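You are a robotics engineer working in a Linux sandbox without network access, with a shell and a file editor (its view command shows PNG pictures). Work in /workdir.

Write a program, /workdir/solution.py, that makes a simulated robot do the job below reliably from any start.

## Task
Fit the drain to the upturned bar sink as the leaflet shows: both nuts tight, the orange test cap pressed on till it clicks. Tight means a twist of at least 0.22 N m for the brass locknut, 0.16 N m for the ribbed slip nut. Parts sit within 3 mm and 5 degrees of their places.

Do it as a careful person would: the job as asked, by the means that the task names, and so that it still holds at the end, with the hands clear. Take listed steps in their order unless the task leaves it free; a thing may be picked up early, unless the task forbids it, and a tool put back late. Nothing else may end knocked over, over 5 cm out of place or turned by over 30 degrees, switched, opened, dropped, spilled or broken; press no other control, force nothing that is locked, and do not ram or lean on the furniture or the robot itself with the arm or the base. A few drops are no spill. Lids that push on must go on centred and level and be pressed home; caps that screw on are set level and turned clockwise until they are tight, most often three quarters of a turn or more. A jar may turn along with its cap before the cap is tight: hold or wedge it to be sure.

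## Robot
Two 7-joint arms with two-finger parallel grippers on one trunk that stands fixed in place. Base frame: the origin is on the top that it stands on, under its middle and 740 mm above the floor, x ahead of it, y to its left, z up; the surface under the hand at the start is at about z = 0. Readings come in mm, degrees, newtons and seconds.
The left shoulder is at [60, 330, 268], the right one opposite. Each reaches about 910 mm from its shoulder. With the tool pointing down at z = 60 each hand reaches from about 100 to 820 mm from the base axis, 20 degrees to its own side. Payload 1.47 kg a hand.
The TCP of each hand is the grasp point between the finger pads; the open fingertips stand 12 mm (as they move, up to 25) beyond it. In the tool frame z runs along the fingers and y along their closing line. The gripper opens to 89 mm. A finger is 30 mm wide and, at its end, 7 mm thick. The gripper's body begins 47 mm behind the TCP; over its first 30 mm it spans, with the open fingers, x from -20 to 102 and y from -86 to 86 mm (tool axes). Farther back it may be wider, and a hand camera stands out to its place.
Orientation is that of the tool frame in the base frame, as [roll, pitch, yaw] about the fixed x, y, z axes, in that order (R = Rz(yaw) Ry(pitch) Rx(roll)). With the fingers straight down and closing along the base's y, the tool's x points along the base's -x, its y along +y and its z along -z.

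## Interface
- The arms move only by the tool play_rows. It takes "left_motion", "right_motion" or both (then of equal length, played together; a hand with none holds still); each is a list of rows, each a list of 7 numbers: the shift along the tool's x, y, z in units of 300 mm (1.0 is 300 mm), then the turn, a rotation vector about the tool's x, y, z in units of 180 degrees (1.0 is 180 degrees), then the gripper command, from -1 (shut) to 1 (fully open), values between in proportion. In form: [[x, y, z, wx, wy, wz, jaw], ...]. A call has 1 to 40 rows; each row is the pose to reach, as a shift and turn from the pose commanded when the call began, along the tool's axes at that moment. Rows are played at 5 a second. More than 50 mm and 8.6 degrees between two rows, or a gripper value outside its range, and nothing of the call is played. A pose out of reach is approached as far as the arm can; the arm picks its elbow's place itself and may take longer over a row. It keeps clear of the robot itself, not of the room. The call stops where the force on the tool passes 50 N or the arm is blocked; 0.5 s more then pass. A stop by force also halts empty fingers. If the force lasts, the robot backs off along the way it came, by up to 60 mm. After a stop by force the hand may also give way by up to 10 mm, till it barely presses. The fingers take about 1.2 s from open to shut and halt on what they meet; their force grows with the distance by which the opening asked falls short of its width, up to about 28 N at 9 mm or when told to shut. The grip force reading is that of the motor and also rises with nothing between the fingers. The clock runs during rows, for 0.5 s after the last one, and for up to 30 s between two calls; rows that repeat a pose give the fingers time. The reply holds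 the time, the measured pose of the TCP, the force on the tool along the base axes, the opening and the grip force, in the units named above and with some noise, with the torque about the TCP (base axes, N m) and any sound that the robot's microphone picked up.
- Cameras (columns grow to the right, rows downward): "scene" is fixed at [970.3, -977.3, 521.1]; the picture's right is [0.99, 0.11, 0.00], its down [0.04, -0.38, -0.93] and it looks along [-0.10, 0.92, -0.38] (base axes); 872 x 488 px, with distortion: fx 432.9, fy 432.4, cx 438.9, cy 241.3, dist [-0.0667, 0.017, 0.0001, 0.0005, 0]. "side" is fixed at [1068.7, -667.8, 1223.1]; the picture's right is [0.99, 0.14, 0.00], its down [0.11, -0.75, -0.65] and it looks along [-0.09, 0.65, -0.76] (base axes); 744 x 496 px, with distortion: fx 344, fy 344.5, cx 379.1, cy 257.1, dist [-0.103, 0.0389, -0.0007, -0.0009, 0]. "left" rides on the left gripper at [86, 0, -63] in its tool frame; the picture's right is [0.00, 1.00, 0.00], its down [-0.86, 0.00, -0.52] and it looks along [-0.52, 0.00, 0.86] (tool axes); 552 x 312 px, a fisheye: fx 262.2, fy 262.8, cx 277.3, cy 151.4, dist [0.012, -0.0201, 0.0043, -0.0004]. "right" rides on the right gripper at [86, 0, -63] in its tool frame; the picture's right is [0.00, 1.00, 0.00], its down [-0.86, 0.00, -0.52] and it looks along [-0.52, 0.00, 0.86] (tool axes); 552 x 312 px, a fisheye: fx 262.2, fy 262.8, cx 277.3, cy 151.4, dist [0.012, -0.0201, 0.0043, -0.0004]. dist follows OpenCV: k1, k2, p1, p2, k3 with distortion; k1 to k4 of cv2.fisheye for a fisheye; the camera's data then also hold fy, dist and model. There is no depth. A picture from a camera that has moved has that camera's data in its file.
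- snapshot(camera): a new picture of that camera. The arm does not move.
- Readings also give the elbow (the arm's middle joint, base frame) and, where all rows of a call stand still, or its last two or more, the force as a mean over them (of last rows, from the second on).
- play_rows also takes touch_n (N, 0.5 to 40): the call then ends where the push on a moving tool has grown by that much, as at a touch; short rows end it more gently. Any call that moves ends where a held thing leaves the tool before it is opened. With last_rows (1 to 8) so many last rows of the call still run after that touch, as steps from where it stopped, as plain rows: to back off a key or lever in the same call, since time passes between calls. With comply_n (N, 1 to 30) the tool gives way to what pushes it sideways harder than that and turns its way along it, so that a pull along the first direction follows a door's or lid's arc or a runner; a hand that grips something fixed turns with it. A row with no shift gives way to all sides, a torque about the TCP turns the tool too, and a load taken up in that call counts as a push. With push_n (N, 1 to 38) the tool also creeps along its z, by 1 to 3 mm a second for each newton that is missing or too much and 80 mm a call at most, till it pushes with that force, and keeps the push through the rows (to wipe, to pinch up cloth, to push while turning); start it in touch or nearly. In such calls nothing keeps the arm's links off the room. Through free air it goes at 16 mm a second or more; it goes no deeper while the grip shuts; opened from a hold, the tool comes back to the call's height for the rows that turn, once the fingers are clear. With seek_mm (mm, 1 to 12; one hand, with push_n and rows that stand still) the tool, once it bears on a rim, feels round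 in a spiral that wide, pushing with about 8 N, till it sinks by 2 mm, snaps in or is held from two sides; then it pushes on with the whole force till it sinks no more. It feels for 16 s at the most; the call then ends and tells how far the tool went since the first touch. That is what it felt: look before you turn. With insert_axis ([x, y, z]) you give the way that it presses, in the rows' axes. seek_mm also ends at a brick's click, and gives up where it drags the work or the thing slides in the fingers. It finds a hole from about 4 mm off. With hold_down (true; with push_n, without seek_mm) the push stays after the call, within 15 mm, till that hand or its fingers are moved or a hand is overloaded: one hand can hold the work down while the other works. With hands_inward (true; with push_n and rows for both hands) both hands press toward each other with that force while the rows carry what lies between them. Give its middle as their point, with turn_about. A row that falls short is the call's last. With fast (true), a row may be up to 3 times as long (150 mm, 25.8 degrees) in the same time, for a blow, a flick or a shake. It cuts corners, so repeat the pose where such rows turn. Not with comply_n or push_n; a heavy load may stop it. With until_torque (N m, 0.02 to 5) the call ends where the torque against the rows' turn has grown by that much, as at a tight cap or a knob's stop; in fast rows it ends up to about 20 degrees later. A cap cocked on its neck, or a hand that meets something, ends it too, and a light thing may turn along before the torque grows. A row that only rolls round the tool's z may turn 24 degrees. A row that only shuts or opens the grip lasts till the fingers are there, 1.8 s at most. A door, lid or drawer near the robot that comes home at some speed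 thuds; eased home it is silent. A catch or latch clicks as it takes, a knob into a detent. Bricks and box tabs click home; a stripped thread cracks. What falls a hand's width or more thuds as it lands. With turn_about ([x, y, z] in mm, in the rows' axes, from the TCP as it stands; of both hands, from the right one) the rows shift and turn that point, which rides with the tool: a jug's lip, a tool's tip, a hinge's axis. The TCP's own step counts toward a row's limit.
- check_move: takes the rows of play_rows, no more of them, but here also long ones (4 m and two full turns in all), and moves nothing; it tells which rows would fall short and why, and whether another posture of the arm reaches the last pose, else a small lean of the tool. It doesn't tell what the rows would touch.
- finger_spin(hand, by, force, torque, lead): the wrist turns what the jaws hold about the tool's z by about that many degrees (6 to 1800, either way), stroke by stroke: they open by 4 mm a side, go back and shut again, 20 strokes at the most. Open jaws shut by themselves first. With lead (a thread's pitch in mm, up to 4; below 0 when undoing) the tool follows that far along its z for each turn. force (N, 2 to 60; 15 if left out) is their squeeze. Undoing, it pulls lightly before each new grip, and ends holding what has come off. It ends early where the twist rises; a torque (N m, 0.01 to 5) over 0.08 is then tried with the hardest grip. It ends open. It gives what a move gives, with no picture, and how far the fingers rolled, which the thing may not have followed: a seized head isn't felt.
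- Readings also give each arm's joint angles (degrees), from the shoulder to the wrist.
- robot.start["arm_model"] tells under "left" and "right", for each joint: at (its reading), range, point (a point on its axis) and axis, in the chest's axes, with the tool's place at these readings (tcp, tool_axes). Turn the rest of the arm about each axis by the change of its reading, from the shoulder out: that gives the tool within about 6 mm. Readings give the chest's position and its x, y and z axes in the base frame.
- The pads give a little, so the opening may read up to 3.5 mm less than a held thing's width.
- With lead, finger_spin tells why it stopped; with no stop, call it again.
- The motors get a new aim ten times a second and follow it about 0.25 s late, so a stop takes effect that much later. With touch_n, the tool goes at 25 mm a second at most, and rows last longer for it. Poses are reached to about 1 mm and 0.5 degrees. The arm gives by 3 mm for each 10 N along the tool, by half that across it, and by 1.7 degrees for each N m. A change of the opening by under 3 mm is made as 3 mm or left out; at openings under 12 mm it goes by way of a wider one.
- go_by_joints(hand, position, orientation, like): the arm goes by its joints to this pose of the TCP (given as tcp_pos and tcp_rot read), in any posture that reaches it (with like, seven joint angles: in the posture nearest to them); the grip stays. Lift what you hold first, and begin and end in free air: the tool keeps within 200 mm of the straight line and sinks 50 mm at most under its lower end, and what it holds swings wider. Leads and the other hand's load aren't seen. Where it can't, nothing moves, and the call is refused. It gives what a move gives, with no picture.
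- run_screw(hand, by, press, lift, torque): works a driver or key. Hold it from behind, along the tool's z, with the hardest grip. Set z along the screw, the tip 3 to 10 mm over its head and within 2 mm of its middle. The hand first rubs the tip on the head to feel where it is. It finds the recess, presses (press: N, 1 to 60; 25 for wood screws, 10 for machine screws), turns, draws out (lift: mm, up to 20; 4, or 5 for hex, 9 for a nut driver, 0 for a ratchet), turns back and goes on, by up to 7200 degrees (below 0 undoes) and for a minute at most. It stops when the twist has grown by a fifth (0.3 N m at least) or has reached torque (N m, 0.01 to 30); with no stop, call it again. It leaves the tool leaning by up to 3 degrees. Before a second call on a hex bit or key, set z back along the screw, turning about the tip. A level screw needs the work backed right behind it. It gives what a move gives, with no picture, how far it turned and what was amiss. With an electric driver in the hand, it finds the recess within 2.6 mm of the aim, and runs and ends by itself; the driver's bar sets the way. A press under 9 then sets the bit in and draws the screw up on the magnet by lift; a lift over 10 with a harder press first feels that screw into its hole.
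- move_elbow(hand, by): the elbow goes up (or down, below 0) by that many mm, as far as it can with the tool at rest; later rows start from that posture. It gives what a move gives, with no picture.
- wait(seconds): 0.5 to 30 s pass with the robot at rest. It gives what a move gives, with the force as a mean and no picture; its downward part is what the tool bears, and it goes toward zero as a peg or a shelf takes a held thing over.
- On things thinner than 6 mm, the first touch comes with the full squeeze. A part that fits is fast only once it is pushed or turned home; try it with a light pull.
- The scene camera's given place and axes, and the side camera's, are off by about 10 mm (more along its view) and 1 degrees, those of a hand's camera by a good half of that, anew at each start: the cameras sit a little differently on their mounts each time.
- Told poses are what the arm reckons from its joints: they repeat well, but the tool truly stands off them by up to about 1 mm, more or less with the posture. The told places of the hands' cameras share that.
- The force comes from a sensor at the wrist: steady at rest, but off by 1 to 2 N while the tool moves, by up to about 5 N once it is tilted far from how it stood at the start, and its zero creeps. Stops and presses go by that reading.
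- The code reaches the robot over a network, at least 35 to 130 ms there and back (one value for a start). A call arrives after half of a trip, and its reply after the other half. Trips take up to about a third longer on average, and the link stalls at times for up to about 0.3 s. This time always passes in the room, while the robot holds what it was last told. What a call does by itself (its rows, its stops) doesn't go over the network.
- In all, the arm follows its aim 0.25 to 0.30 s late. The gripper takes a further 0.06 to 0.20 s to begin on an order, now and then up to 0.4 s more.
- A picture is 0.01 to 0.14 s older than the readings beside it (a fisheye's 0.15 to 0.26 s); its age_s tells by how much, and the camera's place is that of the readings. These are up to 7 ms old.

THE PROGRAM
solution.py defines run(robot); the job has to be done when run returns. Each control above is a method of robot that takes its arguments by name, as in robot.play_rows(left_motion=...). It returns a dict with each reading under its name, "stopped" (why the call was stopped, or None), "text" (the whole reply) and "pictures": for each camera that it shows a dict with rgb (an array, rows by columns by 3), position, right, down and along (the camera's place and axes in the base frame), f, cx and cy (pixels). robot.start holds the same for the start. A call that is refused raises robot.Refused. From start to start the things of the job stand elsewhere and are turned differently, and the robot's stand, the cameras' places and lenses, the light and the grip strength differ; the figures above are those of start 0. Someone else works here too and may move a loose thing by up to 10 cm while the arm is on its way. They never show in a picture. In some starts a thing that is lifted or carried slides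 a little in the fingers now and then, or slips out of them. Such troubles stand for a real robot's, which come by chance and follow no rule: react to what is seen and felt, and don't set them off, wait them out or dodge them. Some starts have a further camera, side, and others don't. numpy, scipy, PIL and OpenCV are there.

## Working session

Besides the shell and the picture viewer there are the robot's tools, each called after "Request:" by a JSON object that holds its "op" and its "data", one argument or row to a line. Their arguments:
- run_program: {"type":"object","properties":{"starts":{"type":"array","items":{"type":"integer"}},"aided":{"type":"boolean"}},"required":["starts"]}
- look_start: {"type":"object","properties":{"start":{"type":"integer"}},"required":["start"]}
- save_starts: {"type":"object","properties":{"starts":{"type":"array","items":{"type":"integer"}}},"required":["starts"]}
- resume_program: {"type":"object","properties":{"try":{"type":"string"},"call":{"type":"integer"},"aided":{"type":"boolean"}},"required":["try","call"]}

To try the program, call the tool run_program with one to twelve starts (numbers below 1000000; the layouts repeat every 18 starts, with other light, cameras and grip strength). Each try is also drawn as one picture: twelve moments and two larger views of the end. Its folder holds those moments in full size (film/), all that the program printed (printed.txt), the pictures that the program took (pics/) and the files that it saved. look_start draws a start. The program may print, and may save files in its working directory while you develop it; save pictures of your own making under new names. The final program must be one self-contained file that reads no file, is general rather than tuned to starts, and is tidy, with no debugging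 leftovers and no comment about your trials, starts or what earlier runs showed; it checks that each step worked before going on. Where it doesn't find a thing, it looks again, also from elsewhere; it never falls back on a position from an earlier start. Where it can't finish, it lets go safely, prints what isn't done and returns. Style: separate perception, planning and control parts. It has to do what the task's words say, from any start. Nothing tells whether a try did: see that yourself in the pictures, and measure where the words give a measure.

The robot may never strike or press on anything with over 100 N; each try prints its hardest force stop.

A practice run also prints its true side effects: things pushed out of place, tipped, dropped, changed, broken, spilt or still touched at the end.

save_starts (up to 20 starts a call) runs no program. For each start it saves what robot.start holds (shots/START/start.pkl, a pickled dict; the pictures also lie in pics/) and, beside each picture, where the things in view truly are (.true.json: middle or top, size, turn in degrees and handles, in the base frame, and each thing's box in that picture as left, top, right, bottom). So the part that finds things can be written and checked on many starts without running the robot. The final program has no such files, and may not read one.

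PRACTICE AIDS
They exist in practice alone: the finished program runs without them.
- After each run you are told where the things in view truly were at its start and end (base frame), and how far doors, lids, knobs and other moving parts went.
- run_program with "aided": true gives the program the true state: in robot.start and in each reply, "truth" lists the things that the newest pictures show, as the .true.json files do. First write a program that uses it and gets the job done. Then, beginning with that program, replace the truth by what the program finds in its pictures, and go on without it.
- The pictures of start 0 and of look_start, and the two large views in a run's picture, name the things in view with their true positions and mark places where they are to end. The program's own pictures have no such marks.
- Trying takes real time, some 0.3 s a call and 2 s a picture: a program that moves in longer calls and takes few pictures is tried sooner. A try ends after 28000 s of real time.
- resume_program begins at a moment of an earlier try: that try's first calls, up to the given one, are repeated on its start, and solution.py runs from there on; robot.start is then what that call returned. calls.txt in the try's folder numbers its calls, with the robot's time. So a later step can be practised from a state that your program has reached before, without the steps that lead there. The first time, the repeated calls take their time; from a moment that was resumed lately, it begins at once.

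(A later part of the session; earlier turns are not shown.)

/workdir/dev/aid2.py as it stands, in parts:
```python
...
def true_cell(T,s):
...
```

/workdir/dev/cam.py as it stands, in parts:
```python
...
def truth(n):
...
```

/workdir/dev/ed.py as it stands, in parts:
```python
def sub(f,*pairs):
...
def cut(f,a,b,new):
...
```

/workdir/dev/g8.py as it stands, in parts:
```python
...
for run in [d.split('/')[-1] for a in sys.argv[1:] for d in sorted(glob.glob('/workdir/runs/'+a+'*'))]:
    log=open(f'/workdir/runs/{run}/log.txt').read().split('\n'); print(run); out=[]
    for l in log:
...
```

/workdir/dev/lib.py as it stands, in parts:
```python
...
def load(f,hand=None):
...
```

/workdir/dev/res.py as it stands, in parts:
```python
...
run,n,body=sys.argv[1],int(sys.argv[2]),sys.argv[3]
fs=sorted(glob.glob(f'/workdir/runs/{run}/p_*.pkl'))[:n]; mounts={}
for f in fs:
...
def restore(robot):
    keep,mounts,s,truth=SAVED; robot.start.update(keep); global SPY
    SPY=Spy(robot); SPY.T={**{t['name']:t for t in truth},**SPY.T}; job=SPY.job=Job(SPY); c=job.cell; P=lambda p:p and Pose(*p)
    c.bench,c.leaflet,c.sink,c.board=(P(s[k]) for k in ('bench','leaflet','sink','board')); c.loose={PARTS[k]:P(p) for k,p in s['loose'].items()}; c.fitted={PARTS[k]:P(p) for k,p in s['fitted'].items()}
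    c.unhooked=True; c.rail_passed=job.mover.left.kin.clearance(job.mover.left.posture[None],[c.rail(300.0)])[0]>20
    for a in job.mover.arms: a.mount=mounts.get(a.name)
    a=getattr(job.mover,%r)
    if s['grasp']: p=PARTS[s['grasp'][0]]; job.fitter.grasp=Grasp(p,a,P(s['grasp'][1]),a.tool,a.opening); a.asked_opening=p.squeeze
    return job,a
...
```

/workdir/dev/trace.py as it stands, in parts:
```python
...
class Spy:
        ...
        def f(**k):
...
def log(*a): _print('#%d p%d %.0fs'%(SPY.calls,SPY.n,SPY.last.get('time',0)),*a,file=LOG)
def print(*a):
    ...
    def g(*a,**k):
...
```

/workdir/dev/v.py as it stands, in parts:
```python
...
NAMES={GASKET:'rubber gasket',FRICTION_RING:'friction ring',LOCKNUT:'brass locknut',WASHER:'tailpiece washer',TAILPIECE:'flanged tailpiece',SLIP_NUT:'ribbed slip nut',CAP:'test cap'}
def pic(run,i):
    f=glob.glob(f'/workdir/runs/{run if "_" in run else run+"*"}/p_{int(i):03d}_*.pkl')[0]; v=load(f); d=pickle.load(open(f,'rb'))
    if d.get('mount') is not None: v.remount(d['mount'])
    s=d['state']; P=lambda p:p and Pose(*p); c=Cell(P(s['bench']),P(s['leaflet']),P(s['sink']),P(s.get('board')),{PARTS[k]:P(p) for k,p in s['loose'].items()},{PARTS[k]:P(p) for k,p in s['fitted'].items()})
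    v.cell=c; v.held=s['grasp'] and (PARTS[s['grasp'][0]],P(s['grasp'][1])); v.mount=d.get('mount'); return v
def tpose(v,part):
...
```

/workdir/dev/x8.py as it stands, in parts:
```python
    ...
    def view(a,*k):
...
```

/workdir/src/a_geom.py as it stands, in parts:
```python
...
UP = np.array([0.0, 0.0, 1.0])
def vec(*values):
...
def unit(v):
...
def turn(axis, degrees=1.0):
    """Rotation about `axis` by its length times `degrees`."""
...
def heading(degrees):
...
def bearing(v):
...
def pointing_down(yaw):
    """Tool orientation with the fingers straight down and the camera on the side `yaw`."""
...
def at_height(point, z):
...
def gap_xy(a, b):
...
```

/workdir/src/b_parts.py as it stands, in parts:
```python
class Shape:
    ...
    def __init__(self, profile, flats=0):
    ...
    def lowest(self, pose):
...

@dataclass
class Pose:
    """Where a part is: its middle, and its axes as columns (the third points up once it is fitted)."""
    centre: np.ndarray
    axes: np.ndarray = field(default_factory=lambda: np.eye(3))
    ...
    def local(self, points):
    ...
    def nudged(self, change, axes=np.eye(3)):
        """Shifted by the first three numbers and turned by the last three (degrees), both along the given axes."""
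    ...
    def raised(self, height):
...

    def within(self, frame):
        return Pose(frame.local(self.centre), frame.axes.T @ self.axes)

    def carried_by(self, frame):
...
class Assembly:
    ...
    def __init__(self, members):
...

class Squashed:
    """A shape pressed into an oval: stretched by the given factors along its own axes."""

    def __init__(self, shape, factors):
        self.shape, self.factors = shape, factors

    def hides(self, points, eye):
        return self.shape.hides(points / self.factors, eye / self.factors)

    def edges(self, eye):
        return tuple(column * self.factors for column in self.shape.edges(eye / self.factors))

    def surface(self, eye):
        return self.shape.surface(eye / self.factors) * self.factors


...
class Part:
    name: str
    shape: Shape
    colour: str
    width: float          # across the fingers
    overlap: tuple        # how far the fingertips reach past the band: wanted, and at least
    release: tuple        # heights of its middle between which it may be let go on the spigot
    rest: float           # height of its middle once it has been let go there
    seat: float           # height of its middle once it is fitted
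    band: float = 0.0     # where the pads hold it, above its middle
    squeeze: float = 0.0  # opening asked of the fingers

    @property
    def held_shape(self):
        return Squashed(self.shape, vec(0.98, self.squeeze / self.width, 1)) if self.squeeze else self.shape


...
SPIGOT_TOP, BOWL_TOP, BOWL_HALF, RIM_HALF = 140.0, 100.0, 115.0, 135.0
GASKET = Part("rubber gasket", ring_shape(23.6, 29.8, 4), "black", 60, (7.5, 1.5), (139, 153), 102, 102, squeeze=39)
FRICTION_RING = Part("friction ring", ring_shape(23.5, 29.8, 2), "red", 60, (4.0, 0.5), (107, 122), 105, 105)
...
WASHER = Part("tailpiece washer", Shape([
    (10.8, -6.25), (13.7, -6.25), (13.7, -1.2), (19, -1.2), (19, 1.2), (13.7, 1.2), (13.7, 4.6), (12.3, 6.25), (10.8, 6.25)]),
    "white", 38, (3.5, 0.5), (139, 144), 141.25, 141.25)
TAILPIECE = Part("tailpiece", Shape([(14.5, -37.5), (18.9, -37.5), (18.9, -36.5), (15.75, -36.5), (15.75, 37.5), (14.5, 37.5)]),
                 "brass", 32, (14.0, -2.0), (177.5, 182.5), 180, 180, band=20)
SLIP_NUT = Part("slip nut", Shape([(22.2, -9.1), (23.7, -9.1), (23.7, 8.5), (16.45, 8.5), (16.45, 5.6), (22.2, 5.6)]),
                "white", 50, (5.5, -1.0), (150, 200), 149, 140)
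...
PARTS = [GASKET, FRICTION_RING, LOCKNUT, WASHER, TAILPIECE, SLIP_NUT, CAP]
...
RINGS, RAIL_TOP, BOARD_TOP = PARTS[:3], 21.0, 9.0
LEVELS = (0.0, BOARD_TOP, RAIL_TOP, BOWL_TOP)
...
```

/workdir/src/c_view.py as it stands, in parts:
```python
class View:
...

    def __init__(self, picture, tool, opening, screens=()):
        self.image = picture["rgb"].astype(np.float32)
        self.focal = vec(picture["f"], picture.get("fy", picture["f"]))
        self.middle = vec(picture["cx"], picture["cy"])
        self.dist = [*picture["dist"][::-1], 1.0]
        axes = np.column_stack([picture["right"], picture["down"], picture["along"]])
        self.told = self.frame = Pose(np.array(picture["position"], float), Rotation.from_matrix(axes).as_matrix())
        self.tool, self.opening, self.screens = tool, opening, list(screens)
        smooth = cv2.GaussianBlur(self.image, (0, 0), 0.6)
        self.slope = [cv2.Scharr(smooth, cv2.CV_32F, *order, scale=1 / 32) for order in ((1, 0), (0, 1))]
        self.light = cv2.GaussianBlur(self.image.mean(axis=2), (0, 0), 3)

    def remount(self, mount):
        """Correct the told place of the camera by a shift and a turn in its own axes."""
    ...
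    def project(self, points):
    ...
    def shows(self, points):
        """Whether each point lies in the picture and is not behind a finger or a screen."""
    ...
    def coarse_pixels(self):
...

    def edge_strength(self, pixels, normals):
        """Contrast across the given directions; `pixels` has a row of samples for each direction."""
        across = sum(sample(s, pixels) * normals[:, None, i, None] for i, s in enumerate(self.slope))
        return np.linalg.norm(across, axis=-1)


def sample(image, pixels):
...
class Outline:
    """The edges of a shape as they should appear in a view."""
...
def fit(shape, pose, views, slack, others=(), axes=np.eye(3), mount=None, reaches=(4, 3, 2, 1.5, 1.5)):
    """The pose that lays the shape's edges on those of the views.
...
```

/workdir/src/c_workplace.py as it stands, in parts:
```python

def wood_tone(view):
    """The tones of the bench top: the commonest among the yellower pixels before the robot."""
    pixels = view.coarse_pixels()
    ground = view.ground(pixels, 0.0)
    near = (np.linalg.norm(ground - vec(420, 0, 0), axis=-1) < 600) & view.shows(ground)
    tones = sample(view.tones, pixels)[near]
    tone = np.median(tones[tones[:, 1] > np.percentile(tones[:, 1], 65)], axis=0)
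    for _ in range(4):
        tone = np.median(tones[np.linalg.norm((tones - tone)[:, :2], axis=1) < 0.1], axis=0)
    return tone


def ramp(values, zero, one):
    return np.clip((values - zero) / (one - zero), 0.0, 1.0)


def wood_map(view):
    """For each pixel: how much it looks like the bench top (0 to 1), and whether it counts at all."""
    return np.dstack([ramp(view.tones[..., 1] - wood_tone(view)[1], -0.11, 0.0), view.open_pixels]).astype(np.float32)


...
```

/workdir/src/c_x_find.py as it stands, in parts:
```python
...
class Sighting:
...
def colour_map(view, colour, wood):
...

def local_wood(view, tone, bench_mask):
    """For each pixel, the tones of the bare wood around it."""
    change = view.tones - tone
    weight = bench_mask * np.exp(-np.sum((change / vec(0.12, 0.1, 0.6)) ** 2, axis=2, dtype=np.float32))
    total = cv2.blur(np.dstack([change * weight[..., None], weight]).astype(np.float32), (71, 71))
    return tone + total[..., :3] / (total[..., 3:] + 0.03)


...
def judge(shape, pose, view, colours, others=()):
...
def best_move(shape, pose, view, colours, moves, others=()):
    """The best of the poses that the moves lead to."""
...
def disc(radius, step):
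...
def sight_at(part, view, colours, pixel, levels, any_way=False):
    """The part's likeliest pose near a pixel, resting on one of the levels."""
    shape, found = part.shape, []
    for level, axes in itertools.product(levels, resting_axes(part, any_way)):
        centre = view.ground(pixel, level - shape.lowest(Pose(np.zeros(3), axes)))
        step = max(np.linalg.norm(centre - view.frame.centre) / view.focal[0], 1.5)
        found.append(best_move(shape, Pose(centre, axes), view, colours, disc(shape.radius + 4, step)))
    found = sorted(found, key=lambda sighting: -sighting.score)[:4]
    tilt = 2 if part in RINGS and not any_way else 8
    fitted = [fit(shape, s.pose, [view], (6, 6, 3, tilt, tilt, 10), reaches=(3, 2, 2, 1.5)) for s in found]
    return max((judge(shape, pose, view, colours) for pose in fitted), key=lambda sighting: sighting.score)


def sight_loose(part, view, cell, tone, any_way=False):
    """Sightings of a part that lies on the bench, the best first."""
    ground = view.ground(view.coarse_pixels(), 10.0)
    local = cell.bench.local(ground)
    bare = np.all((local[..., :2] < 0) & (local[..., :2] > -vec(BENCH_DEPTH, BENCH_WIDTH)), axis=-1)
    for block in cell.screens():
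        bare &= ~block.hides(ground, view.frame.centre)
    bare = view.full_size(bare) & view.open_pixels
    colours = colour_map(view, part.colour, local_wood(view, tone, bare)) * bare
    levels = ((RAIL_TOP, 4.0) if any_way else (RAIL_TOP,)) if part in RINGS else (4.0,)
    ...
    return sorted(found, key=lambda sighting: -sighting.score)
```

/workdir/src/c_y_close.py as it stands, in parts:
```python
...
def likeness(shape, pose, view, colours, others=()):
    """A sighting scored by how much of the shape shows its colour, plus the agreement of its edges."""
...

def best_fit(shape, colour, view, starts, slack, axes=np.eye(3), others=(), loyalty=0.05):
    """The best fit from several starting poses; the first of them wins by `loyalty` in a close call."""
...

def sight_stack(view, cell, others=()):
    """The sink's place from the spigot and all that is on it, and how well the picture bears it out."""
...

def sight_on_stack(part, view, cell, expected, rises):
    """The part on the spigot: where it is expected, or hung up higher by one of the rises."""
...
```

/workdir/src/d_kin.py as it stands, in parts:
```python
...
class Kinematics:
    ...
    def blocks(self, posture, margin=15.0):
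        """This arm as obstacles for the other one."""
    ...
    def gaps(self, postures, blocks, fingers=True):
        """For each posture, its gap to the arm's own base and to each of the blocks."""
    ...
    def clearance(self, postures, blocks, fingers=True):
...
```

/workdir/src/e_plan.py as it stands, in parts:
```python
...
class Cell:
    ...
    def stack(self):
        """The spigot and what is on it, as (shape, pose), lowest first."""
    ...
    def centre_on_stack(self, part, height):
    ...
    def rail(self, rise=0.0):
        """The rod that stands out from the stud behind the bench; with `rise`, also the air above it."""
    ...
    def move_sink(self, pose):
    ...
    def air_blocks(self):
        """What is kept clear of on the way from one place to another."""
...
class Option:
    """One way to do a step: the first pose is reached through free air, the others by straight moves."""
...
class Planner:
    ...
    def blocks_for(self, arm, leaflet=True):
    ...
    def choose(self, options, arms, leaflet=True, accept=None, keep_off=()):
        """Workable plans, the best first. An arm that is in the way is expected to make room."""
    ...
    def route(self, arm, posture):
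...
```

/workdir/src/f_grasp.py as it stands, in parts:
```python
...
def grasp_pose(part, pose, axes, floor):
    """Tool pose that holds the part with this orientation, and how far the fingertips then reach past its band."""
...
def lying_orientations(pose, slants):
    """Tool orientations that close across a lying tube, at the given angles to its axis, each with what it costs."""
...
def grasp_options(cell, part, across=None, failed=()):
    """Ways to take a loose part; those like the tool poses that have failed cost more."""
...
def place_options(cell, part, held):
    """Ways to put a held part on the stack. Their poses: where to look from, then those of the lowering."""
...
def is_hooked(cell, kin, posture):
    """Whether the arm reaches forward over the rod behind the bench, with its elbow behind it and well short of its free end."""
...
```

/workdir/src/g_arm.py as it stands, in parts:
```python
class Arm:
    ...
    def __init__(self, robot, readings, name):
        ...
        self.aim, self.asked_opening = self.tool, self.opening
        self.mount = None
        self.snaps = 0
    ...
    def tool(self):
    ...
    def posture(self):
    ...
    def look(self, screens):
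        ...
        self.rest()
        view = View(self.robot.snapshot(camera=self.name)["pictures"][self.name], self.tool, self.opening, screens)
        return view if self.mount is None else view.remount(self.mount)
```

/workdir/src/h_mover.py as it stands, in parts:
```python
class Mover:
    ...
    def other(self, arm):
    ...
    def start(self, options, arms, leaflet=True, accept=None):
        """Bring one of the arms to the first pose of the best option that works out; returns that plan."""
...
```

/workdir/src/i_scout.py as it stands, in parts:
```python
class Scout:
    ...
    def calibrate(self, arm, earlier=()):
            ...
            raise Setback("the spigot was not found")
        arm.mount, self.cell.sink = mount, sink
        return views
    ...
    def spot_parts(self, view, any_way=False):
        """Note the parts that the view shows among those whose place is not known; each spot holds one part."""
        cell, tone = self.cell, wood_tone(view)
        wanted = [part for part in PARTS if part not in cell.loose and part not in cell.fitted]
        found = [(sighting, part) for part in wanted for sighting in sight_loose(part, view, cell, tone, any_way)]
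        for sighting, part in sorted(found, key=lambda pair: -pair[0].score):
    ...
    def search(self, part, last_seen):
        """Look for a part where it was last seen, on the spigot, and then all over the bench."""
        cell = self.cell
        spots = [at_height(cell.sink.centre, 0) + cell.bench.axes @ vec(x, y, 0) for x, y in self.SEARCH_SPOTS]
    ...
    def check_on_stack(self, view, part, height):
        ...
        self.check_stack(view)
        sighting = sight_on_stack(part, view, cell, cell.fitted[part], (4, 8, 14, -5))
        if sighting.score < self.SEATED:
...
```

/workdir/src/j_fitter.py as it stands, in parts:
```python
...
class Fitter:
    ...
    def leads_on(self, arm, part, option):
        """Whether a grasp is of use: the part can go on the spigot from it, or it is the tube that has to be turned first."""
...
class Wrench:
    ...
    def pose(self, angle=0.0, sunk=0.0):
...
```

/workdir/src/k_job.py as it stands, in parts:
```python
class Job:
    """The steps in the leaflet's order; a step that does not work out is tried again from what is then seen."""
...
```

View /workdir/pics/m.png

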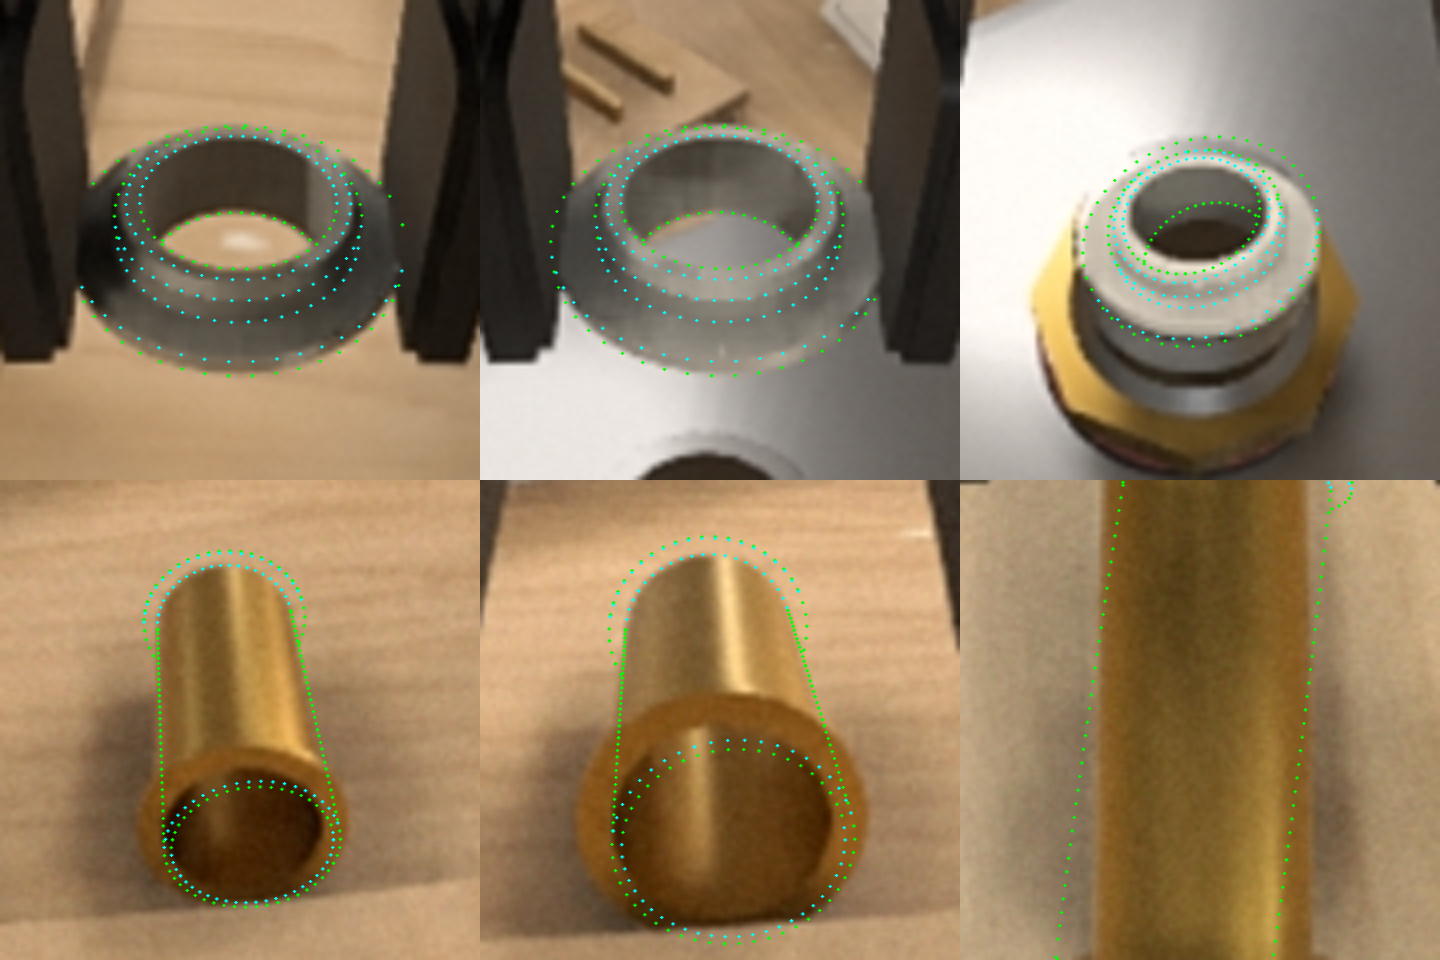

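```bash
cd /workdir; cat >> dev/v.py <<'E'
class Dummy:
    class Refused(Exception): pass
def job_at(run,i):
    v=pic(run,i); r=Dummy(); r.start=v.read; j=Job(r); c=j.cell; c.__dict__.update(v.cell.__dict__); c.unhooked=True
    c.rail_passed=j.mover.left.kin.clearance(j.mover.left.posture[None],[c.rail(300.0)])[0]>20; return j,v
E
cat > dev/h4.py <<'E'
exec(open('/workdir/dev/v.py').read())
for run,i in (('027_start37',32),('027_start39',35),('027_start41',30)):
    j,v=job_at(run,i); m=j.mover; L=m.left; c=j.cell
    print(run,'L',L.posture.round(),L.tool.centre.round(),'R',m.right.posture.round(),m.right.tool.centre.round(),c.rail_passed)
    side=1; options=[Option(0.2*abs(angle-30),[Pose(at_height(L.kin.shoulder+reach*heading(side*angle),300),pointing_down(side*angle))]) for angle,reach in itertools.product((30,10,50,-10,-25),(480,560))]
    P=m.planner.choose(options,[L]); print([(round(p.cost),p.posture.round().tolist(),p.option.poses[0].centre.round().tolist()) for p in P[:3]])
    B=m.planner.blocks_for(L)+c.air_blocks(); g=L.kin.gaps(L.posture[None],B)[0]; print('gaps now',[(k,round(x)) for k,x in enumerate(g) if x<30],len(B))
    for p in P[:2]: r=m.planner.route(L,p.posture); print(r and len(r))
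E
python dev/h4.py; for s in 37 39 41; do grep -E " (start|park) " runs/027_start$s/log.txt | tail -n 22 | head -8 | cut -c1-150; echo; done
```

```text
027_start37 L [-108.  -15.  142.  103.   10.   66.  -29.] [480.   2. 223.] R [ 56.  10. -92. 105.  10.  76.  -8.] [ 476. -570.  300.] True
[(4, [-165.0, -26.0, 121.0, 83.0, 23.0, 83.0, -14.0], [545.0, 610.0, 300.0]), (6, [-125.0, -14.0, 87.0, 104.0, 15.0, 77.0, -12.0], [476.0, 570.0, 300.0]), (19, [-105.0, -14.0, 87.0, 104.0, 15.0, 77.0, -11.0], [533.0, 413.0, 300.0])]
gaps now [(1, 21), (7, 29), (33, 3)] 39
1
1
027_start39 L [-163.  -28.  117.   83.   25.   84.  -16.] [545. 609. 300.] R [ 69.  45. -28.  84.  45.  43. -58.] [501. 214. 102.] True
[(1, [-163.0, -28.0, 117.0, 83.0, 25.0, 84.0, -16.0], [545.0, 610.0, 300.0]), (7, [-125.0, -14.0, 87.0, 105.0, 15.0, 77.0, -12.0], [476.0, 570.0, 300.0]), (21, [-105.0, -14.0, 87.0, 105.0, 15.0, 77.0, -11.0], [533.0, 413.0, 300.0])]
gaps now [] 38
1
1
027_start41 L [-163.  -28.  117.   83.   25.   84.  -16.] [546. 609. 300.] R [  27.   23.   13.   94.   -6.   64. -154.] [512.  31. 185.] True
[(1, [-163.0, -28.0, 117.0, 83.0, 25.0, 84.0, -16.0], [545.0, 610.0, 300.0]), (7, [-125.0, -14.0, 87.0, 105.0, 15.0, 77.0, -12.0], [476.0, 570.0, 300.0]), (21, [-105.0, -14.0, 87.0, 105.0, 15.0, 77.0, -11.0], [533.0, 413.0, 300.0])]
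gaps now [] 40
1
1
#80 p10 114s park True left 
#84 p10 121s start right c8/0 q[ 133  -28 -120  109  -28   60  -65] [ 585.9 -277.    39.4] t179.9 y90 
#105 p13 145s start right c3/0 q[ 163  -29 -112  100  -28   72   -2] [476.3   2.4 152.8] t178.2 y60 
#122 p15 164s start right c4/0 q[ 149   -1 -151  129   -1   50   89] [ 503.6 -343.1   38.8] t179.7 y-90 
#142 p18 188s start right c3/0 q[ 165  -24 -117  101  -23   69   85] [480.7   2.3 126.1] t179.8 y-30 
#157 p20 209s start right c12/8 q[ 153   16 -145  143   12   51   76] [ 426.1 -272.9   43.7] t179.6 y-76 
#181 p23 236s start right c4/0 q[ 165  -24 -117  101  -23   69   54] [480.2   2.4 134.4] t179.8 y0 
#196 p25 260s start right c8/0 q[  87   19  -57   92   16   78 -108] [480.9   2.2 138.9] t180.0 y-164 

#82 p10 119s start right c5/0 q[ 54  12 -46 119  11  53 -88] [ 541.5 -243.2   39.4] t180.0 y90 
#107 p13 150s start right c2/0 q[ 47  17 -10  97   4  66 -24] [498.4  13.7 157.9] t179.2 y60 
#121 p15 167s start right c2/0 q[ 45  -4 -45 133  -4  50 -87] [ 485.9 -332.7   38.9] t179.7 y90 
#141 p18 193s start right c2/0 q[ 45  17  -8  97   3  67 -24] [496.7  12.9 124.9] t179.7 y60 
#155 p20 215s start right c3/1 q[ 14 -22  -6 150  -3  52 -79] [ 389.4 -290.5   43.7] t179.6 y89 
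#176 p23 242s start right c2/0 q[ 30  17   9  97  -3  67 -20] [496.7  13.  134.1] t179.9 y60 
#190 p25 264s start right c2/0 q[  29   16   11   88   -3   77 -154] [496.3  13.2 138.9] t180.0 y-105 
#238 p27 362s start right c23/11 q[  93   50  -44   74   31   57 -166] [396.9 303.7  30.1] t167.2 y-145 

#79 p10 112s park True left 
#83 p10 118s start right c8/0 q[ 127  -25 -112  115  -28   58  -62] [ 557.8 -257.4   39.5] t179.9 y90 
#98 p13 137s start right c7/0 q[ 76  28 -47  91  22  70 -35] [512.   28.2 155.7] t179.4 y60 
#114 p15 154s start right c1/0 q[ 73  28 -43  91  20  69  27] [512.   30.  125.6] t180.0 y-1 
#127 p16 170s start right c1/0 q[ 73  28 -43  91  20  69 -37] [512.   29.8 125.6] t180.0 y63 
#139 p17 186s start right c3/0 q[ 44  -8 -41 136  -7  50 -83] [ 469.2 -316.2   38.9] t179.8 y90 
#160 p20 212s start right c2/0 q[ 45  22  -8  91   3  68 -23] [513.   31.1 123.1] t179.9 y60 
#175 p22 232s start right c1/0 q[ 45  22  -8  92   3  66 -91] [512.   29.7 127.6] t180.0 y127 
```

```bash
cd /workdir; cat > dev/h4.py <<'E'
exec(open('/workdir/dev/v.py').read())
for run,i,part in (('027_start37',32,TAILPIECE),('027_start39',35,TAILPIECE),('027_start41',30,WASHER),('027_start40',39,TAILPIECE)):
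    j,v=job_at(run,i); m=j.mover; c=j.cell; f=j.fitter; print('==',run,v.tag)
    if v.held: P=m.planner.choose(place_options(c,*v.held),[m.right])
    else:
        print(c.loose[part].centre,c.loose[part].axis); O=grasp_options(c,part); P=m.planner.choose(O,m.arms,accept=lambda a,o:f.leads_on(a,part,o)); print(len(O),'options')
    for p in P[:4]:
        o=m.other(p.arm); ob=o.kin.blocks(o.posture,0); r=m.planner.route(p.arm,p.posture)
        print(p.arm.name,'%.0f/%.0f'%(p.cost,p.option.cost),p.posture.round(),p.option.poses[0].centre.round(),'gap other %.0f'%p.arm.kin.clearance(p.posture[None],ob)[0],'route',r and len(r))
        if r and p is P[0]:
            q=p.arm.posture
            for w in r:
                for x in np.linspace(q,w,int(np.abs(w-q)[:6].max()/40)+2)[1:]: print('    ',x.round(),p.arm.kin.pose(x).centre.round(),'other %.0f own %.0f'%(p.arm.kin.gaps(x[None],ob)[0,:-1].min(),p.arm.kin.gaps(x[None],ob)[0,-1]))
                q=w
E
python dev/h4.py; grep -E " p3[5-9] " runs/027_start40/log.txt | cut -c1-150 | head -30
```

```text
== 027_start37 <lambda>/fit/place
[321.33 358.29  22.28] [-0.99 -0.07  0.16]
15 options
right 26/2 [ 61.  58.  42.  56. -59.  78.  97.] [253. 354. 141.] gap other -66 route 4
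     [ 38.  11. -54. 107.   0.  86.  -1.] [ 462. -448.  226.] other 100 own 100
     [ 19.  13. -15. 110. -10.  96.   6.] [ 417. -356.  192.] other 100 own 100
     [  0.  14.  23. 113. -21. 106.  13.] [ 374. -293.  198.] other 36 own 100
     [-19.  15.  61. 115. -31. 116.  20.] [ 346. -248.  238.] other -10 own 100
     [  9.  11.  68. 110. -60. 113.  44.] [370. -53. 334.] other -15 own 100
     [ 29.  18.  43. 102. -54. 100.  56.] [400.   6. 270.] other -39 own 100
     [ 50.  25.  18.  93. -49.  87.  67.] [428.  70. 220.] other -28 own 100
     [ 61.  58.  42.  56. -59.  78.  97.] [253. 354. 141.] other -66 own 100
right 27/2 [ 62.  57.  38.  57. -56.  77. -84.] [253. 354. 141.] gap other -66 route 7
right 29/10 [ 83.  57. -16.  47.   1.  73.  71.] [274. 355. 148.] gap other -14 route None
right 29/10 [  83.   57.  -16.   47.    1.   73. -109.] [274. 355. 148.] gap other -14 route None
== 027_start39 fetch/take/close_on
right 8/0 [ 93. -32. -87. 130.  46.  55.  66.] [ 496. -148.  271.] gap other 100 route 1
     [ 81.   6. -57. 107.  45.  49.   4.] [558.   4. 336.] other 100 own 100
     [ 93. -32. -87. 130.  46.  55.  66.] [ 496. -148.  271.] other 100 own 100
right 9/0 [ 77. -60. -53. 168.  41.  -6.  93.] [ 416. -126.  271.] gap other 54 route 1
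right 12/0 [ 139.  -60. -111.   78.   13.   87.   79.] [ 577. -126.  271.] gap other 100 route 1
right 12/0 [ 51.  25.  35. 100. -70. 104. -49.] [357.  94. 271.] gap other 23 route 3
== 027_start41 fit/g/screw_down
[388.   316.1   13.88] [-0.53  0.11  0.84]
26 options
right 39/14 [ 78.  58.   3.  51. -37.  76. -74.] [316. 331. 128.] gap other -21 route 2
     [  48.   37.    9.   76.  -19.   70. -121.] [474. 152. 166.] other 100 own 100
     [ 78.  58.   3.  51. -37.  76. -74.] [316. 331. 128.] other -21 own 100
right 39/27 [ 74.  48.  -2.  65. -22.  62. -65.] [336. 316. 140.] gap other 28 route 2
right 39/15 [ 78.  58.   3.  50. -37.  76. -92.] [315. 332. 130.] gap other -22 route 1
right 41/14 [ 78.  58.   3.  50. -37.  76. 106.] [316. 331. 128.] gap other -21 route 2
== 027_start40 take/g/look_closer
[476.49 289.5   18.18] [-0.79  0.62 -0.04]
15 options
left 47/44 [ 49.  15. -40. 117.   1.  68. -30.] [491. 278. 139.] gap other 100 route 2
     [ 46.  22. -39. 110.  -0.  72.  41.] [509. 291. 134.] other 100 own 100
     [ 49.  15. -40. 117.   1.  68. -30.] [491. 278. 139.] other 100 own 100
left 54/40 [ 112.   22. -111.  140.   29.   50.  -57.] [457. 305. 143.] gap other 100 route 2
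left 54/44 [ 49.  15. -40. 117.   1.  68. 150.] [491. 278. 139.] gap other 100 route 1
#270 p35 392s sight_held tailpiece washer from [-0.2  0.1 22.1] ax12.7 to [ 0.1 -0.9 21.8] t165.9 y-14 s=1.49 ax13.9 | err [-0.9  0.1 -0.5] t1 
#270 p35 392s sight_stack [419.4  35.1 140. ] t0.0 y51 s=0.59| err [-0.6  0.1 -0. ] t0 y50.0 
#277 p35 400s feel True right [415.1  31.7 164.4] F[-0.2  0.1 -0.4] w37.7 short 4.0 
#277 p35 400s lower True 
#281 p36 404s sight_stack [419.6  35.3 140. ] t0.0 y51 s=0.48| err [-0.4  0.3 -0. ] t0 y50.0 
#281 p36 404s sight_on_stack tailpiece washer [419.7  35.3 141.3] t0.3 y43 s=1.51| err [-0.3  0.3  0.3] t0 y-129.0 
#281 p36 404s >> Fitted: tailpiece washer.
#283 p36 411s start left c17/6 q[ 45  38 -40  89  11  87 149] [498.5 273.8  31.8] t151.9 y147 
#286 p37 413s sight_again tailpiece [476.  289.9  16.7] t86.5 y46 s=1.40| err [-0.  -0.1 -0.3] t92 y-126.0 
#286 p37 413s look_closer [475.4 290.4  19.3] t89.6 y51 
#286 p37 413s nearby_grasp opt c3 [496.4 273.9  30.3] t148.4 y142 
#292 p38 420s sight_again tailpiece [476.7 289.4  18.1] t93.7 y55 s=1.47| err [ 0.7 -0.6  1.1] t92 y-126.0 
#292 p38 420s look_closer [476.5 289.5  18.2] t92.2 y54 
#292 p38 420s nearby_grasp opt c48 [468.5 295.8  30.1] t142.2 y142 
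#298 p39 426s sight_again tailpiece [475.2 289.9  18.3] t86.1 y48 s=1.42| err [-0.8 -0.1  1.3] t92 y-126.0 
#298 p39 426s look_closer [475.8 289.8  14.8] t89.5 y51 
#298 p39 426s nearby_grasp opt c48 [470.1 294.3  29.9] t139.5 y142 
#302 p39 434s feel False left [470.3 294.5  29.8] F[-0.3 -1.4  0.2] w46.8 short 0.5 
```

```bash
cd /workdir; cat > dev/h5.py <<'E'
exec(open('/workdir/dev/lib.py').read()); exec(open('/workdir/dev/aid2.py').read())
STEEPEST_SLANT=170
class Dummy:
    class Refused(Exception): pass
for s in map(int,sys.argv[1:]):
    r=Dummy(); r.start=start(s); j=Job(r); tc=true_cell(truth(s),s); c=j.cell; c.__dict__.update(tc.__dict__); c.unhooked=True; m=j.mover
    if is_hooked(c,m.left.kin,m.left.posture): m.left.readings['left_joint angles']=[-125,-14,87,104,15,77,-12]
    c.rail_passed=m.left.kin.clearance(m.left.posture[None],[c.rail(300.0)])[0]>20
    for p in PARTS[:4]: c.fitted[p]=Pose(at_height(c.sink.centre,p.seat)); c.loose.pop(p,None)
    pose=Pose(vec(400,400,17),turn((92,0,0))); out=[]
    for arm in m.arms:
        for slant in (50,68,80,90):
            res=[]
            for axes,_ in lying_orientations(pose,[(slant,0)]):
                held=pose.within(grasp_pose(TAILPIECE,pose,axes,0)[0]); P=m.planner.choose(place_options(c,TAILPIECE,held),[arm]); res.append('%.0f'%P[0].cost if P else '-')
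            out.append('%s%d:%s'%(arm.name[0],slant,'/'.join(res)))
    print(s,' '.join(out),flush=True)
E
(python dev/h5.py 0 1 2 3 4 5 6 7 8 > /tmp/a.txt & python dev/h5.py 9 10 11 12 13 14 15 16 17 > /tmp/b.txt; wait); cat /tmp/a.txt /tmp/b.txt; cat > /tmp/h.py <<'E'
exec(open('/workdir/dev/v.py').read())
j,v=job_at('027_start39',36); m=j.mover; c=j.cell
P=m.planner.choose(place_options(c,*v.held),[m.right]); p=P[0]; print(m.right.posture,m.right.tool.centre,p.posture.round(),[x.round() for x in m.planner.route(p.arm,p.posture)])
q=m.right.posture; w=m.planner.route(p.arm,p.posture)[0]
for x in np.linspace(q,w,5): print(x.round(),p.arm.kin.pose(x).centre.round(),p.arm.kin.gaps(x[None],m.left.kin.blocks(m.left.posture,0)).min())
E
python /tmp/h.py
```

```text
0 r50:4/4 r68:8/5 r80:21/6 r90:-/6 l50:5/6 l68:9/8 l80:21/16 l90:-/7
1 r50:2/4 r68:9/5 r80:21/6 r90:-/6 l50:5/6 l68:9/7 l80:22/20 l90:-/11
2 r50:4/4 r68:8/5 r80:18/5 r90:-/3 l50:5/6 l68:16/17 l80:20/10 l90:-/7
3 r50:4/3 r68:8/4 r80:20/6 r90:-/7 l50:5/6 l68:9/8 l80:21/14 l90:-/4
4 r50:4/3 r68:8/3 r80:21/4 r90:-/5 l50:4/4 l68:7/7 l80:21/8 l90:-/7
5 r50:4/4 r68:8/5 r80:20/6 r90:-/7 l50:5/6 l68:9/8 l80:21/10 l90:-/7
6 r50:4/4 r68:8/5 r80:22/5 r90:-/6 l50:5/5 l68:9/7 l80:21/20 l90:-/8
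7 r50:4/4 r68:9/5 r80:20/6 r90:-/7 l50:7/5 l68:11/11 l80:23/13 l90:-/7
8 r50:4/4 r68:8/5 r80:19/6 r90:-/4 l50:5/6 l68:9/8 l80:21/13 l90:-/7
9 r50:4/4 r68:8/5 r80:20/6 r90:-/7 l50:5/6 l68:9/8 l80:21/14 l90:-/7
10 r50:4/3 r68:8/5 r80:20/5 r90:-/6 l50:5/5 l68:9/7 l80:21/21 l90:-/8
11 r50:4/3 r68:8/4 r80:20/6 r90:-/7 l50:5/6 l68:9/8 l80:21/16 l90:-/8
12 r50:4/4 r68:9/5 r80:20/6 r90:-/5 l50:5/6 l68:16/17 l80:21/8 l90:-/7
13 r50:2/3 r68:8/5 r80:20/6 r90:-/6 l50:6/6 l68:13/14 l80:21/14 l90:-/8
14 r50:4/4 r68:9/5 r80:19/6 r90:-/5 l50:5/6 l68:9/9 l80:21/18 l90:-/7
15 r50:5/4 r68:9/5 r80:22/5 r90:-/6 l50:5/5 l68:9/7 l80:21/9 l90:-/8
16 r50:4/4 r68:9/5 r80:19/6 r90:-/5 l50:5/6 l68:9/8 l80:21/15 l90:-/7
17 r50:5/3 r68:7/3 r80:20/4 r90:-/4 l50:4/3 l68:7/5 l80:21/9 l90:-/7
[ 76.8  25.5  -9.4  92.2 -31.2  93.5 -47.3] [357.5  54.2 212.5] [ 90.  24.  -7.  98. -58.  96. -53.] [array([ 90.,  24.,  -7.,  98., -58.,  96., -53.])]
[ 77.  26.  -9.  92. -31.  94. -47.] [358.  54. 213.] 72.54523838358102
[ 80.  25.  -9.  94. -38.  94. -49.] [354.  63. 225.] 49.26838976607499
[ 83.  25.  -8.  95. -45.  95. -50.] [350.  75. 239.] 28.113898338306086
[ 86.  24.  -8.  97. -51.  95. -52.] [342.  91. 254.] 11.96911943421621
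[ 90.  24.  -7.  98. -58.  96. -53.] [332. 109. 272.] 3.131267817383929
```

```bash
cd /workdir; mkdir -p dev/bak; cp -r src dev/bak/src_027; cat > /tmp/e.py <<'E'
exec(open('/workdir/dev/ed.py').read())
cut('src/b_parts.py','class Squashed:','@dataclass\nclass Block','')
cut('src/b_parts.py','    squeeze: float = 0.0','\n\n@dataclass\nclass Thread','''    offset: float = 0.0   # of the fingers from its axis, where it is taken by its wall
    flat: tuple = (0, 180)  # tilts at which it lies on a flat top
''')
sub('src/b_parts.py','"black", 60, (7.5, 1.5), (139, 153), 102, 102, squeeze=39)','"black", 11, (1.4, 0.3), (139, 150), 102, 102, offset=24.2)',
 '180, 180, band=20)','180, 180, band=20, flat=(0, 92.4, 180))')
sub('src/c_view.py','def __init__(self, picture, tool, opening, screens=()):','def __init__(self, picture, tool, opening, screens=(), wood=None):',
 '''        self.light = cv2.GaussianBlur(self.image.mean(axis=2), (0, 0), 3)
''','''        self.light = cv2.GaussianBlur(self.image.mean(axis=2), (0, 0), 3)
        self.wood = self.wood_tone() if wood is None else wood
''','''    def edge_strength(self''','''    def wood_tone(self):
        """The tones of the bench top: the commonest among the yellower pixels before the robot."""
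        pixels = self.coarse_pixels()
        ground = self.ground(pixels, 0.0)
        near = (np.linalg.norm(ground - vec(420, 0, 0), axis=-1) < 600) & self.shows(ground)
        tones = sample(self.tones, pixels)[near]
        tone = np.median(tones[tones[:, 1] > np.percentile(tones[:, 1], 65)], axis=0)
        for _ in range(4):
            tone = np.median(tones[np.linalg.norm((tones - tone)[:, :2], axis=1) < 0.1], axis=0)
        return tone

    def edge_strength(self''')
cut('src/c_workplace.py','def wood_tone(view):','def ramp(','')
sub('src/c_workplace.py','wood_tone(view)[1]','view.wood[1]')
sub('src/c_x_find.py','def local_wood(view, tone, bench_mask):','def local_wood(view, bench_mask):','change = view.tones - tone','change = view.tones - view.wood','return tone + total','return view.wood + total',
 'def sight_loose(part, view, cell, tone, any_way=False):','def sight_loose(part, view, cell, any_way=False):','local_wood(view, tone, bare)','local_wood(view, bare)',
 '''    fitted = [fit(shape, s.pose, [view], (6, 6, 3, tilt, tilt, 10), reaches=(3, 2, 2, 1.5)) for s in found]
''','''    poses = [sighting.pose for sighting in found] + ([found[0].pose.reversed()] if 60 < found[0].pose.tilt < 120 else [])
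    fitted = [fit(shape, pose, [view], (6, 6, 3, tilt, tilt, 10), reaches=(3, 2, 2, 1.5)) for pose in poses]
''')
sub('src/b_parts.py','''    def within(self, frame):''','''    def reversed(self):
        """Turned end for end about the upright."""
        return Pose(self.centre, turn(UP, 180) @ self.axes)

    def tilted_to(self, tilt):
        return Pose(self.centre, turn(heading(bearing(self.axis) + 90), tilt - self.tilt) @ self.axes)

    def within(self, frame):''')
cut('src/c_y_close.py','def best_fit(','def sight_stack(','''def best_fit(part, view, starts, slack, axes=np.eye(3), others=()):
    """The best fit from several starts, each a pose and a handicap for how unlikely it is."""
    colours = colour_map(view, part.colour, view.wood)

    def fitted(start, reaches):
        pose = fit(part.shape, start[0], [view], slack, others, axes, reaches=reaches)
        sighting = likeness(part.shape, pose, view, colours, others)
        return sighting.score - start[1], sighting, start

    rough = sorted((fitted(start, (4, 2.5)) for start in starts[1:]), key=lambda found: -found[0])
    starts = starts[:1] + [start for _, _, start in rough[:4]]
    return max((fitted(start, (4, 3, 2, 1.5, 1.5)) for start in starts), key=lambda found: found[0])[1]


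def sight_held(part, view, held):
    """The part between the fingers, in the tool frame. It may have slid along the pads, mostly downward, or swung."""
    pose, closing = held.carried_by(view.tool), view.tool.axes[:, 1]
    sideways = unit(np.cross(UP, closing))
    axes = np.column_stack([sideways, closing, np.cross(sideways, closing)])
    slides = [(x, z, 0) for x in (0, -2, 2, -4, 4, -7, 7) for z in (0, -3, 3, 6, 10)]
    slides += [(0, z, angle) for z in (0, 5) for angle in (-20, -10, 10, 20)]
    starts = [(pose.nudged(vec(x, 0, z, 0, angle, 0), axes), HX * abs(x) + 0.008 * abs(z) + 0.005 * abs(angle)) for x, z, angle in slides]
    found = best_fit(part, view, starts, (1.5 if part is TAILPIECE else SX, SY, 1.5, 0.3, 3, 0.3), axes)
    return Sighting(found.pose.within(view.tool), found.score)


''')
cut('src/c_y_close.py','def sight_on_stack(',None,'''def sight_on_stack(part, view, cell, expected):
    """The part on the spigot: where it is expected, or hung up higher, level or aslant."""
    others = [(shape, pose) for shape, pose in cell.stack() if shape is not part.shape]
    play, handicap = (0.2, 0.2) if part is SLIP_NUT else (0.6, 0.08)
    rise, tilt = (9.5, 18) if part in RINGS else (4, 13)
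    hung = [expected.raised(height) for height in (4, 8, 14, -5)]
    hung += [expected.nudged(vec(0, 0, rise, *(tilt * heading(angle)))) for angle in range(0, 360, 30)]
    starts = [(expected, 0.0)] + [(pose, handicap) for pose in hung]
    return best_fit(part, view, starts, (play, play, 1.5, 1.5, 1.5, 5), others=others)


def agreement(shape, pose, views):
    return np.mean([outline.agreement() if len(outline.points) > 8 else 0.0 for outline in (Outline(shape, pose, view) for view in views)])


def rest_on(shape, pose, level, views, tilt_slack):
    """The best fit among the poses that rest on a level."""
    for reaches in ((3, 2), (2, 1.5)):
        ray = pose.centre - views[-1].frame.centre
        pose = Pose(pose.centre - (shape.lowest(pose) - level) * ray / ray[2], pose.axes)
        pose = fit(shape, pose, views, (3, 3, 0.1, tilt_slack, tilt_slack, 5), reaches=reaches)
    return pose


def refine(part, pose, views):
    """The pose of a loose part from close views. It most likely lies flat on one of the levels, or else leans on one."""
    shape = part.shape
    free = fit(shape, pose, views, (5, 5, 3, 5, 5, 10))
    flat = free.tilted_to(min(part.flat, key=lambda tilt: abs(tilt - free.tilt)))
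    found = [(free, 0.1)]
    for start, tilt_slack, handicap in ((flat, 0.05, 0.0), (free, 2.0, HT)):
        levels = [level for level in LEVELS if abs(level - shape.lowest(start)) < 10]
        found += [(rest_on(shape, start, level, views, tilt_slack), handicap) for level in levels]
    return max(found, key=lambda pair: agreement(shape, pair[0], views) - pair[1])[0]


def sight_again(part, view, expected):
    """A loose part in a close view, looked for near where it is expected."""
    colours = colour_map(view, part.colour, view.wood)
    step = np.linalg.norm(expected.centre - view.frame.centre) / view.focal[0] * 1.5
    guesses = [expected, expected.reversed()] if 60 < expected.tilt < 120 else [expected]
    guesses += [best_move(part.shape, pose, view, colours, disc(24, step)).pose for pose in guesses]
    levels = [level for level in LEVELS if abs(level - part.shape.lowest(expected)) < 14]
    if levels:
        any_way = expected.tilt > 40 and part is not TAILPIECE
        guesses.append(sight_at(part, view, colours, view.project(guesses[-1].centre), levels, any_way).pose)
    found = [judge(part.shape, refine(part, pose, [view]), view, colours) for pose in guesses]
    return max(found, key=lambda sighting: sighting.score)
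HX,SX,SY,HT=0.04,0.3,0.7,0.05
''')
sub('src/i_scout.py','cell, tone = self.cell, wood_tone(view)','cell = self.cell','sight_loose(part, view, cell, tone, any_way)','sight_loose(part, view, cell, any_way)',
 'cell.fitted[part], (4, 8, 14, -5))','cell.fitted[part])','arm.mount, self.cell.sink = mount, sink','arm.mount, arm.wood, self.cell.sink = mount, views[0].wood, sink')
sub('src/g_arm.py','self.mount = None','self.mount = self.wood = None','self.opening, screens)','self.opening, screens, self.wood)')
sub('dev/v.py',"    v.cell=c;","    g=sorted(glob.glob(f.rsplit('/',1)[0]+'/p_*'+f[-9:]))\n    if d.get('mount') is not None: v.wood=WOOD.setdefault(g[0],None) if WOOD.get(g[0]) is not None else WOOD.__setitem__(g[0],load(g[2*('right' in f)]).wood) or WOOD[g[0]]\n    v.cell=c;","def pic(run,i):","WOOD={}\ndef pic(run,i):")
sub('dev/res.py','a.asked_opening=p.squeeze','a.asked_opening=0.0')
E
python /tmp/e.py; cat > dev/h6.py <<'E'
# held / loose / on-stack replays: h6.py MODE runs...
exec(open('/workdir/dev/v.py').read()); import re
mode=sys.argv[1]; E={}; bad=[]
for a in [a for a in sys.argv[2:] if '=' in a]: exec(a)
t0=time.time(); n=0
for run in [d.split('/')[-1] for a in sys.argv[2:] if '=' not in a for d in sorted(glob.glob('/workdir/runs/'+a+'*'))]:
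    views=[]
    for l in open(f'/workdir/runs/{run}/log.txt'):
        w=l.split()
        if w[3]=='start': views=[]
        if w[3]!=mode: continue
        p=[p for p in PARTS if l.split(mode+' ')[1].startswith(p.name)]; p=max(p,key=lambda p:len(p.name)); v=pic(run,w[1][1:]); n+=1
        if NAMES[p] not in v.truth: continue
        t=tpose(v,p)
        if mode=='sight_held':
            if (p is GASKET and run<'033') or np.linalg.norm(t.centre-v.tool.centre)>50: continue
            s=sight_held(p,v,v.held[1]); e=s.pose.centre-v.tool.local(t.centre); tl=s.pose.carried_by(v.tool).tilt
        elif mode=='sight_again':
            if gap_xy(v.cell.loose[p].centre,t.centre)>25: continue
            s=sight_again(p,v,v.cell.loose[p]); views.append(v); s.pose=refine(p,s.pose,views); e=s.pose.centre-t.centre; tl=s.pose.tilt
        else:
            c=v.cell
            if gap_xy(c.sink.centre,t.centre)>25: continue
            for q in c.fitted: c.centre_on_stack(q,q.seat)
            c.centre_on_stack(p,p.seat if abs(t.centre[2]-p.seat)<0.6 else p.rest); c.move_sink(sight_stack(v,c).pose)
            s=sight_on_stack(p,v,c,c.fitted[p]); e=s.pose.centre-t.centre; tl=s.pose.tilt
        E.setdefault(p.name,[]).append([*e,tl-t.tilt,s.score])
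        if np.abs(e).max()>2.4 or abs(tl-t.tilt)>5 or s.score<1.1: bad.append('%s:%s %s %s t%.0f/%.0f s%.2f'%(run[2:].replace('start',''),w[1][1:],p.name[-4:],e.round(1),tl,t.tilt,s.score))
for k,e in E.items(): e=np.array(e); print('%-16s n%d mean'%(k,len(e)),e[:,:4].mean(0).round(1),'sd',e[:,:4].std(0).round(1),'min %.2f'%e[:,4].min())
print(' | '.join(bad),'%.1fs each'%((time.time()-t0)/n))
E
(python dev/h6.py sight_held 025 026 027 > /tmp/a.txt 2>&1 & python dev/h6.py sight_on_stack 025 026 027 > /tmp/b.txt 2>&1; wait); cat /tmp/a.txt /tmp/b.txt
```

```text
friction ring    n26 mean [ 0.1 -0.2  0.5  0.3] sd [0.9 0.8 0.6 0.3] min 1.61
locknut          n29 mean [ 0.3 -0.1  0.5  0.3] sd [0.7 0.8 0.6 0.2] min 1.65
tailpiece washer n24 mean [-0.   0.3  0.4  0.1] sd [0.8 0.7 0.9 0.7] min 0.87
tailpiece        n32 mean [ 0.1 -0.1  0.7  0.4] sd [0.9 0.5 0.7 1. ] min 1.29
slip nut         n16 mean [-0.3  0.1  0.6  0.1] sd [1.4 0.7 1.3 0.5] min 1.49
test cap         n6 mean [-0.  -0.2  0.9  0.3] sd [0.9 0.8 0.7 0.1] min 1.27
5_0:41  nut [-2.4 -0.8  2.6] t0/1 s1.57 | 5_0:42  nut [-2.9 -1.   3.5] t2/1 s1.51 | 5_0:43  nut [-3.3 -0.7  3.1] t2/1 s1.50 | 6_20:32 sher [0.4 0.2 0.4] t1/0 s0.87 | 6_25:43 iece [0.5 0.1 3.1] t1/2 s1.61 | 7_39:31 sher [-1.  -0.1  2.6] t0/2 s1.47 | 7_43:46 sher [1.  0.5 0.8] t0/0 s1.02 0.5s each
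rubber gasket    n19 mean [-0.1  0.  -0.6 -0.6] sd [0.8 0.6 2.  4.6] min 1.43
friction ring    n14 mean [ 0.   0.5 -0.1  0.3] sd [0.9 0.9 0.5 0.1] min 1.54
locknut          n26 mean [-0.2  0.3  0.3  0.2] sd [0.8 0.9 0.2 0.1] min 1.39
tailpiece washer n12 mean [-0.3  0.  -0.2 -0.8] sd [0.8 0.9 1.4 3.6] min 1.34
tailpiece        n7 mean [-0.8 -0.7 -0.5  0.5] sd [0.7 1.3 0.4 0.1] min 1.34
slip nut         n11 mean [ 0.  -0.2 -0.1  0.5] sd [0.5 0.9 0.3 0.3] min 1.40
test cap         n6 mean [-0.2  0.6 -0.4  0.2] sd [0.9 0.3 0.5 0.1] min 1.56
6_25:44 iece [-1.  -3.3  0.2] t1/0 s1.34 | 7_41:17 sket [-1.1 -0.5 -8.8] t0/20 s1.43 | 7_43:48 sher [-2.2 -2.4 -4.5] t1/14 s1.34 0.6s each
```

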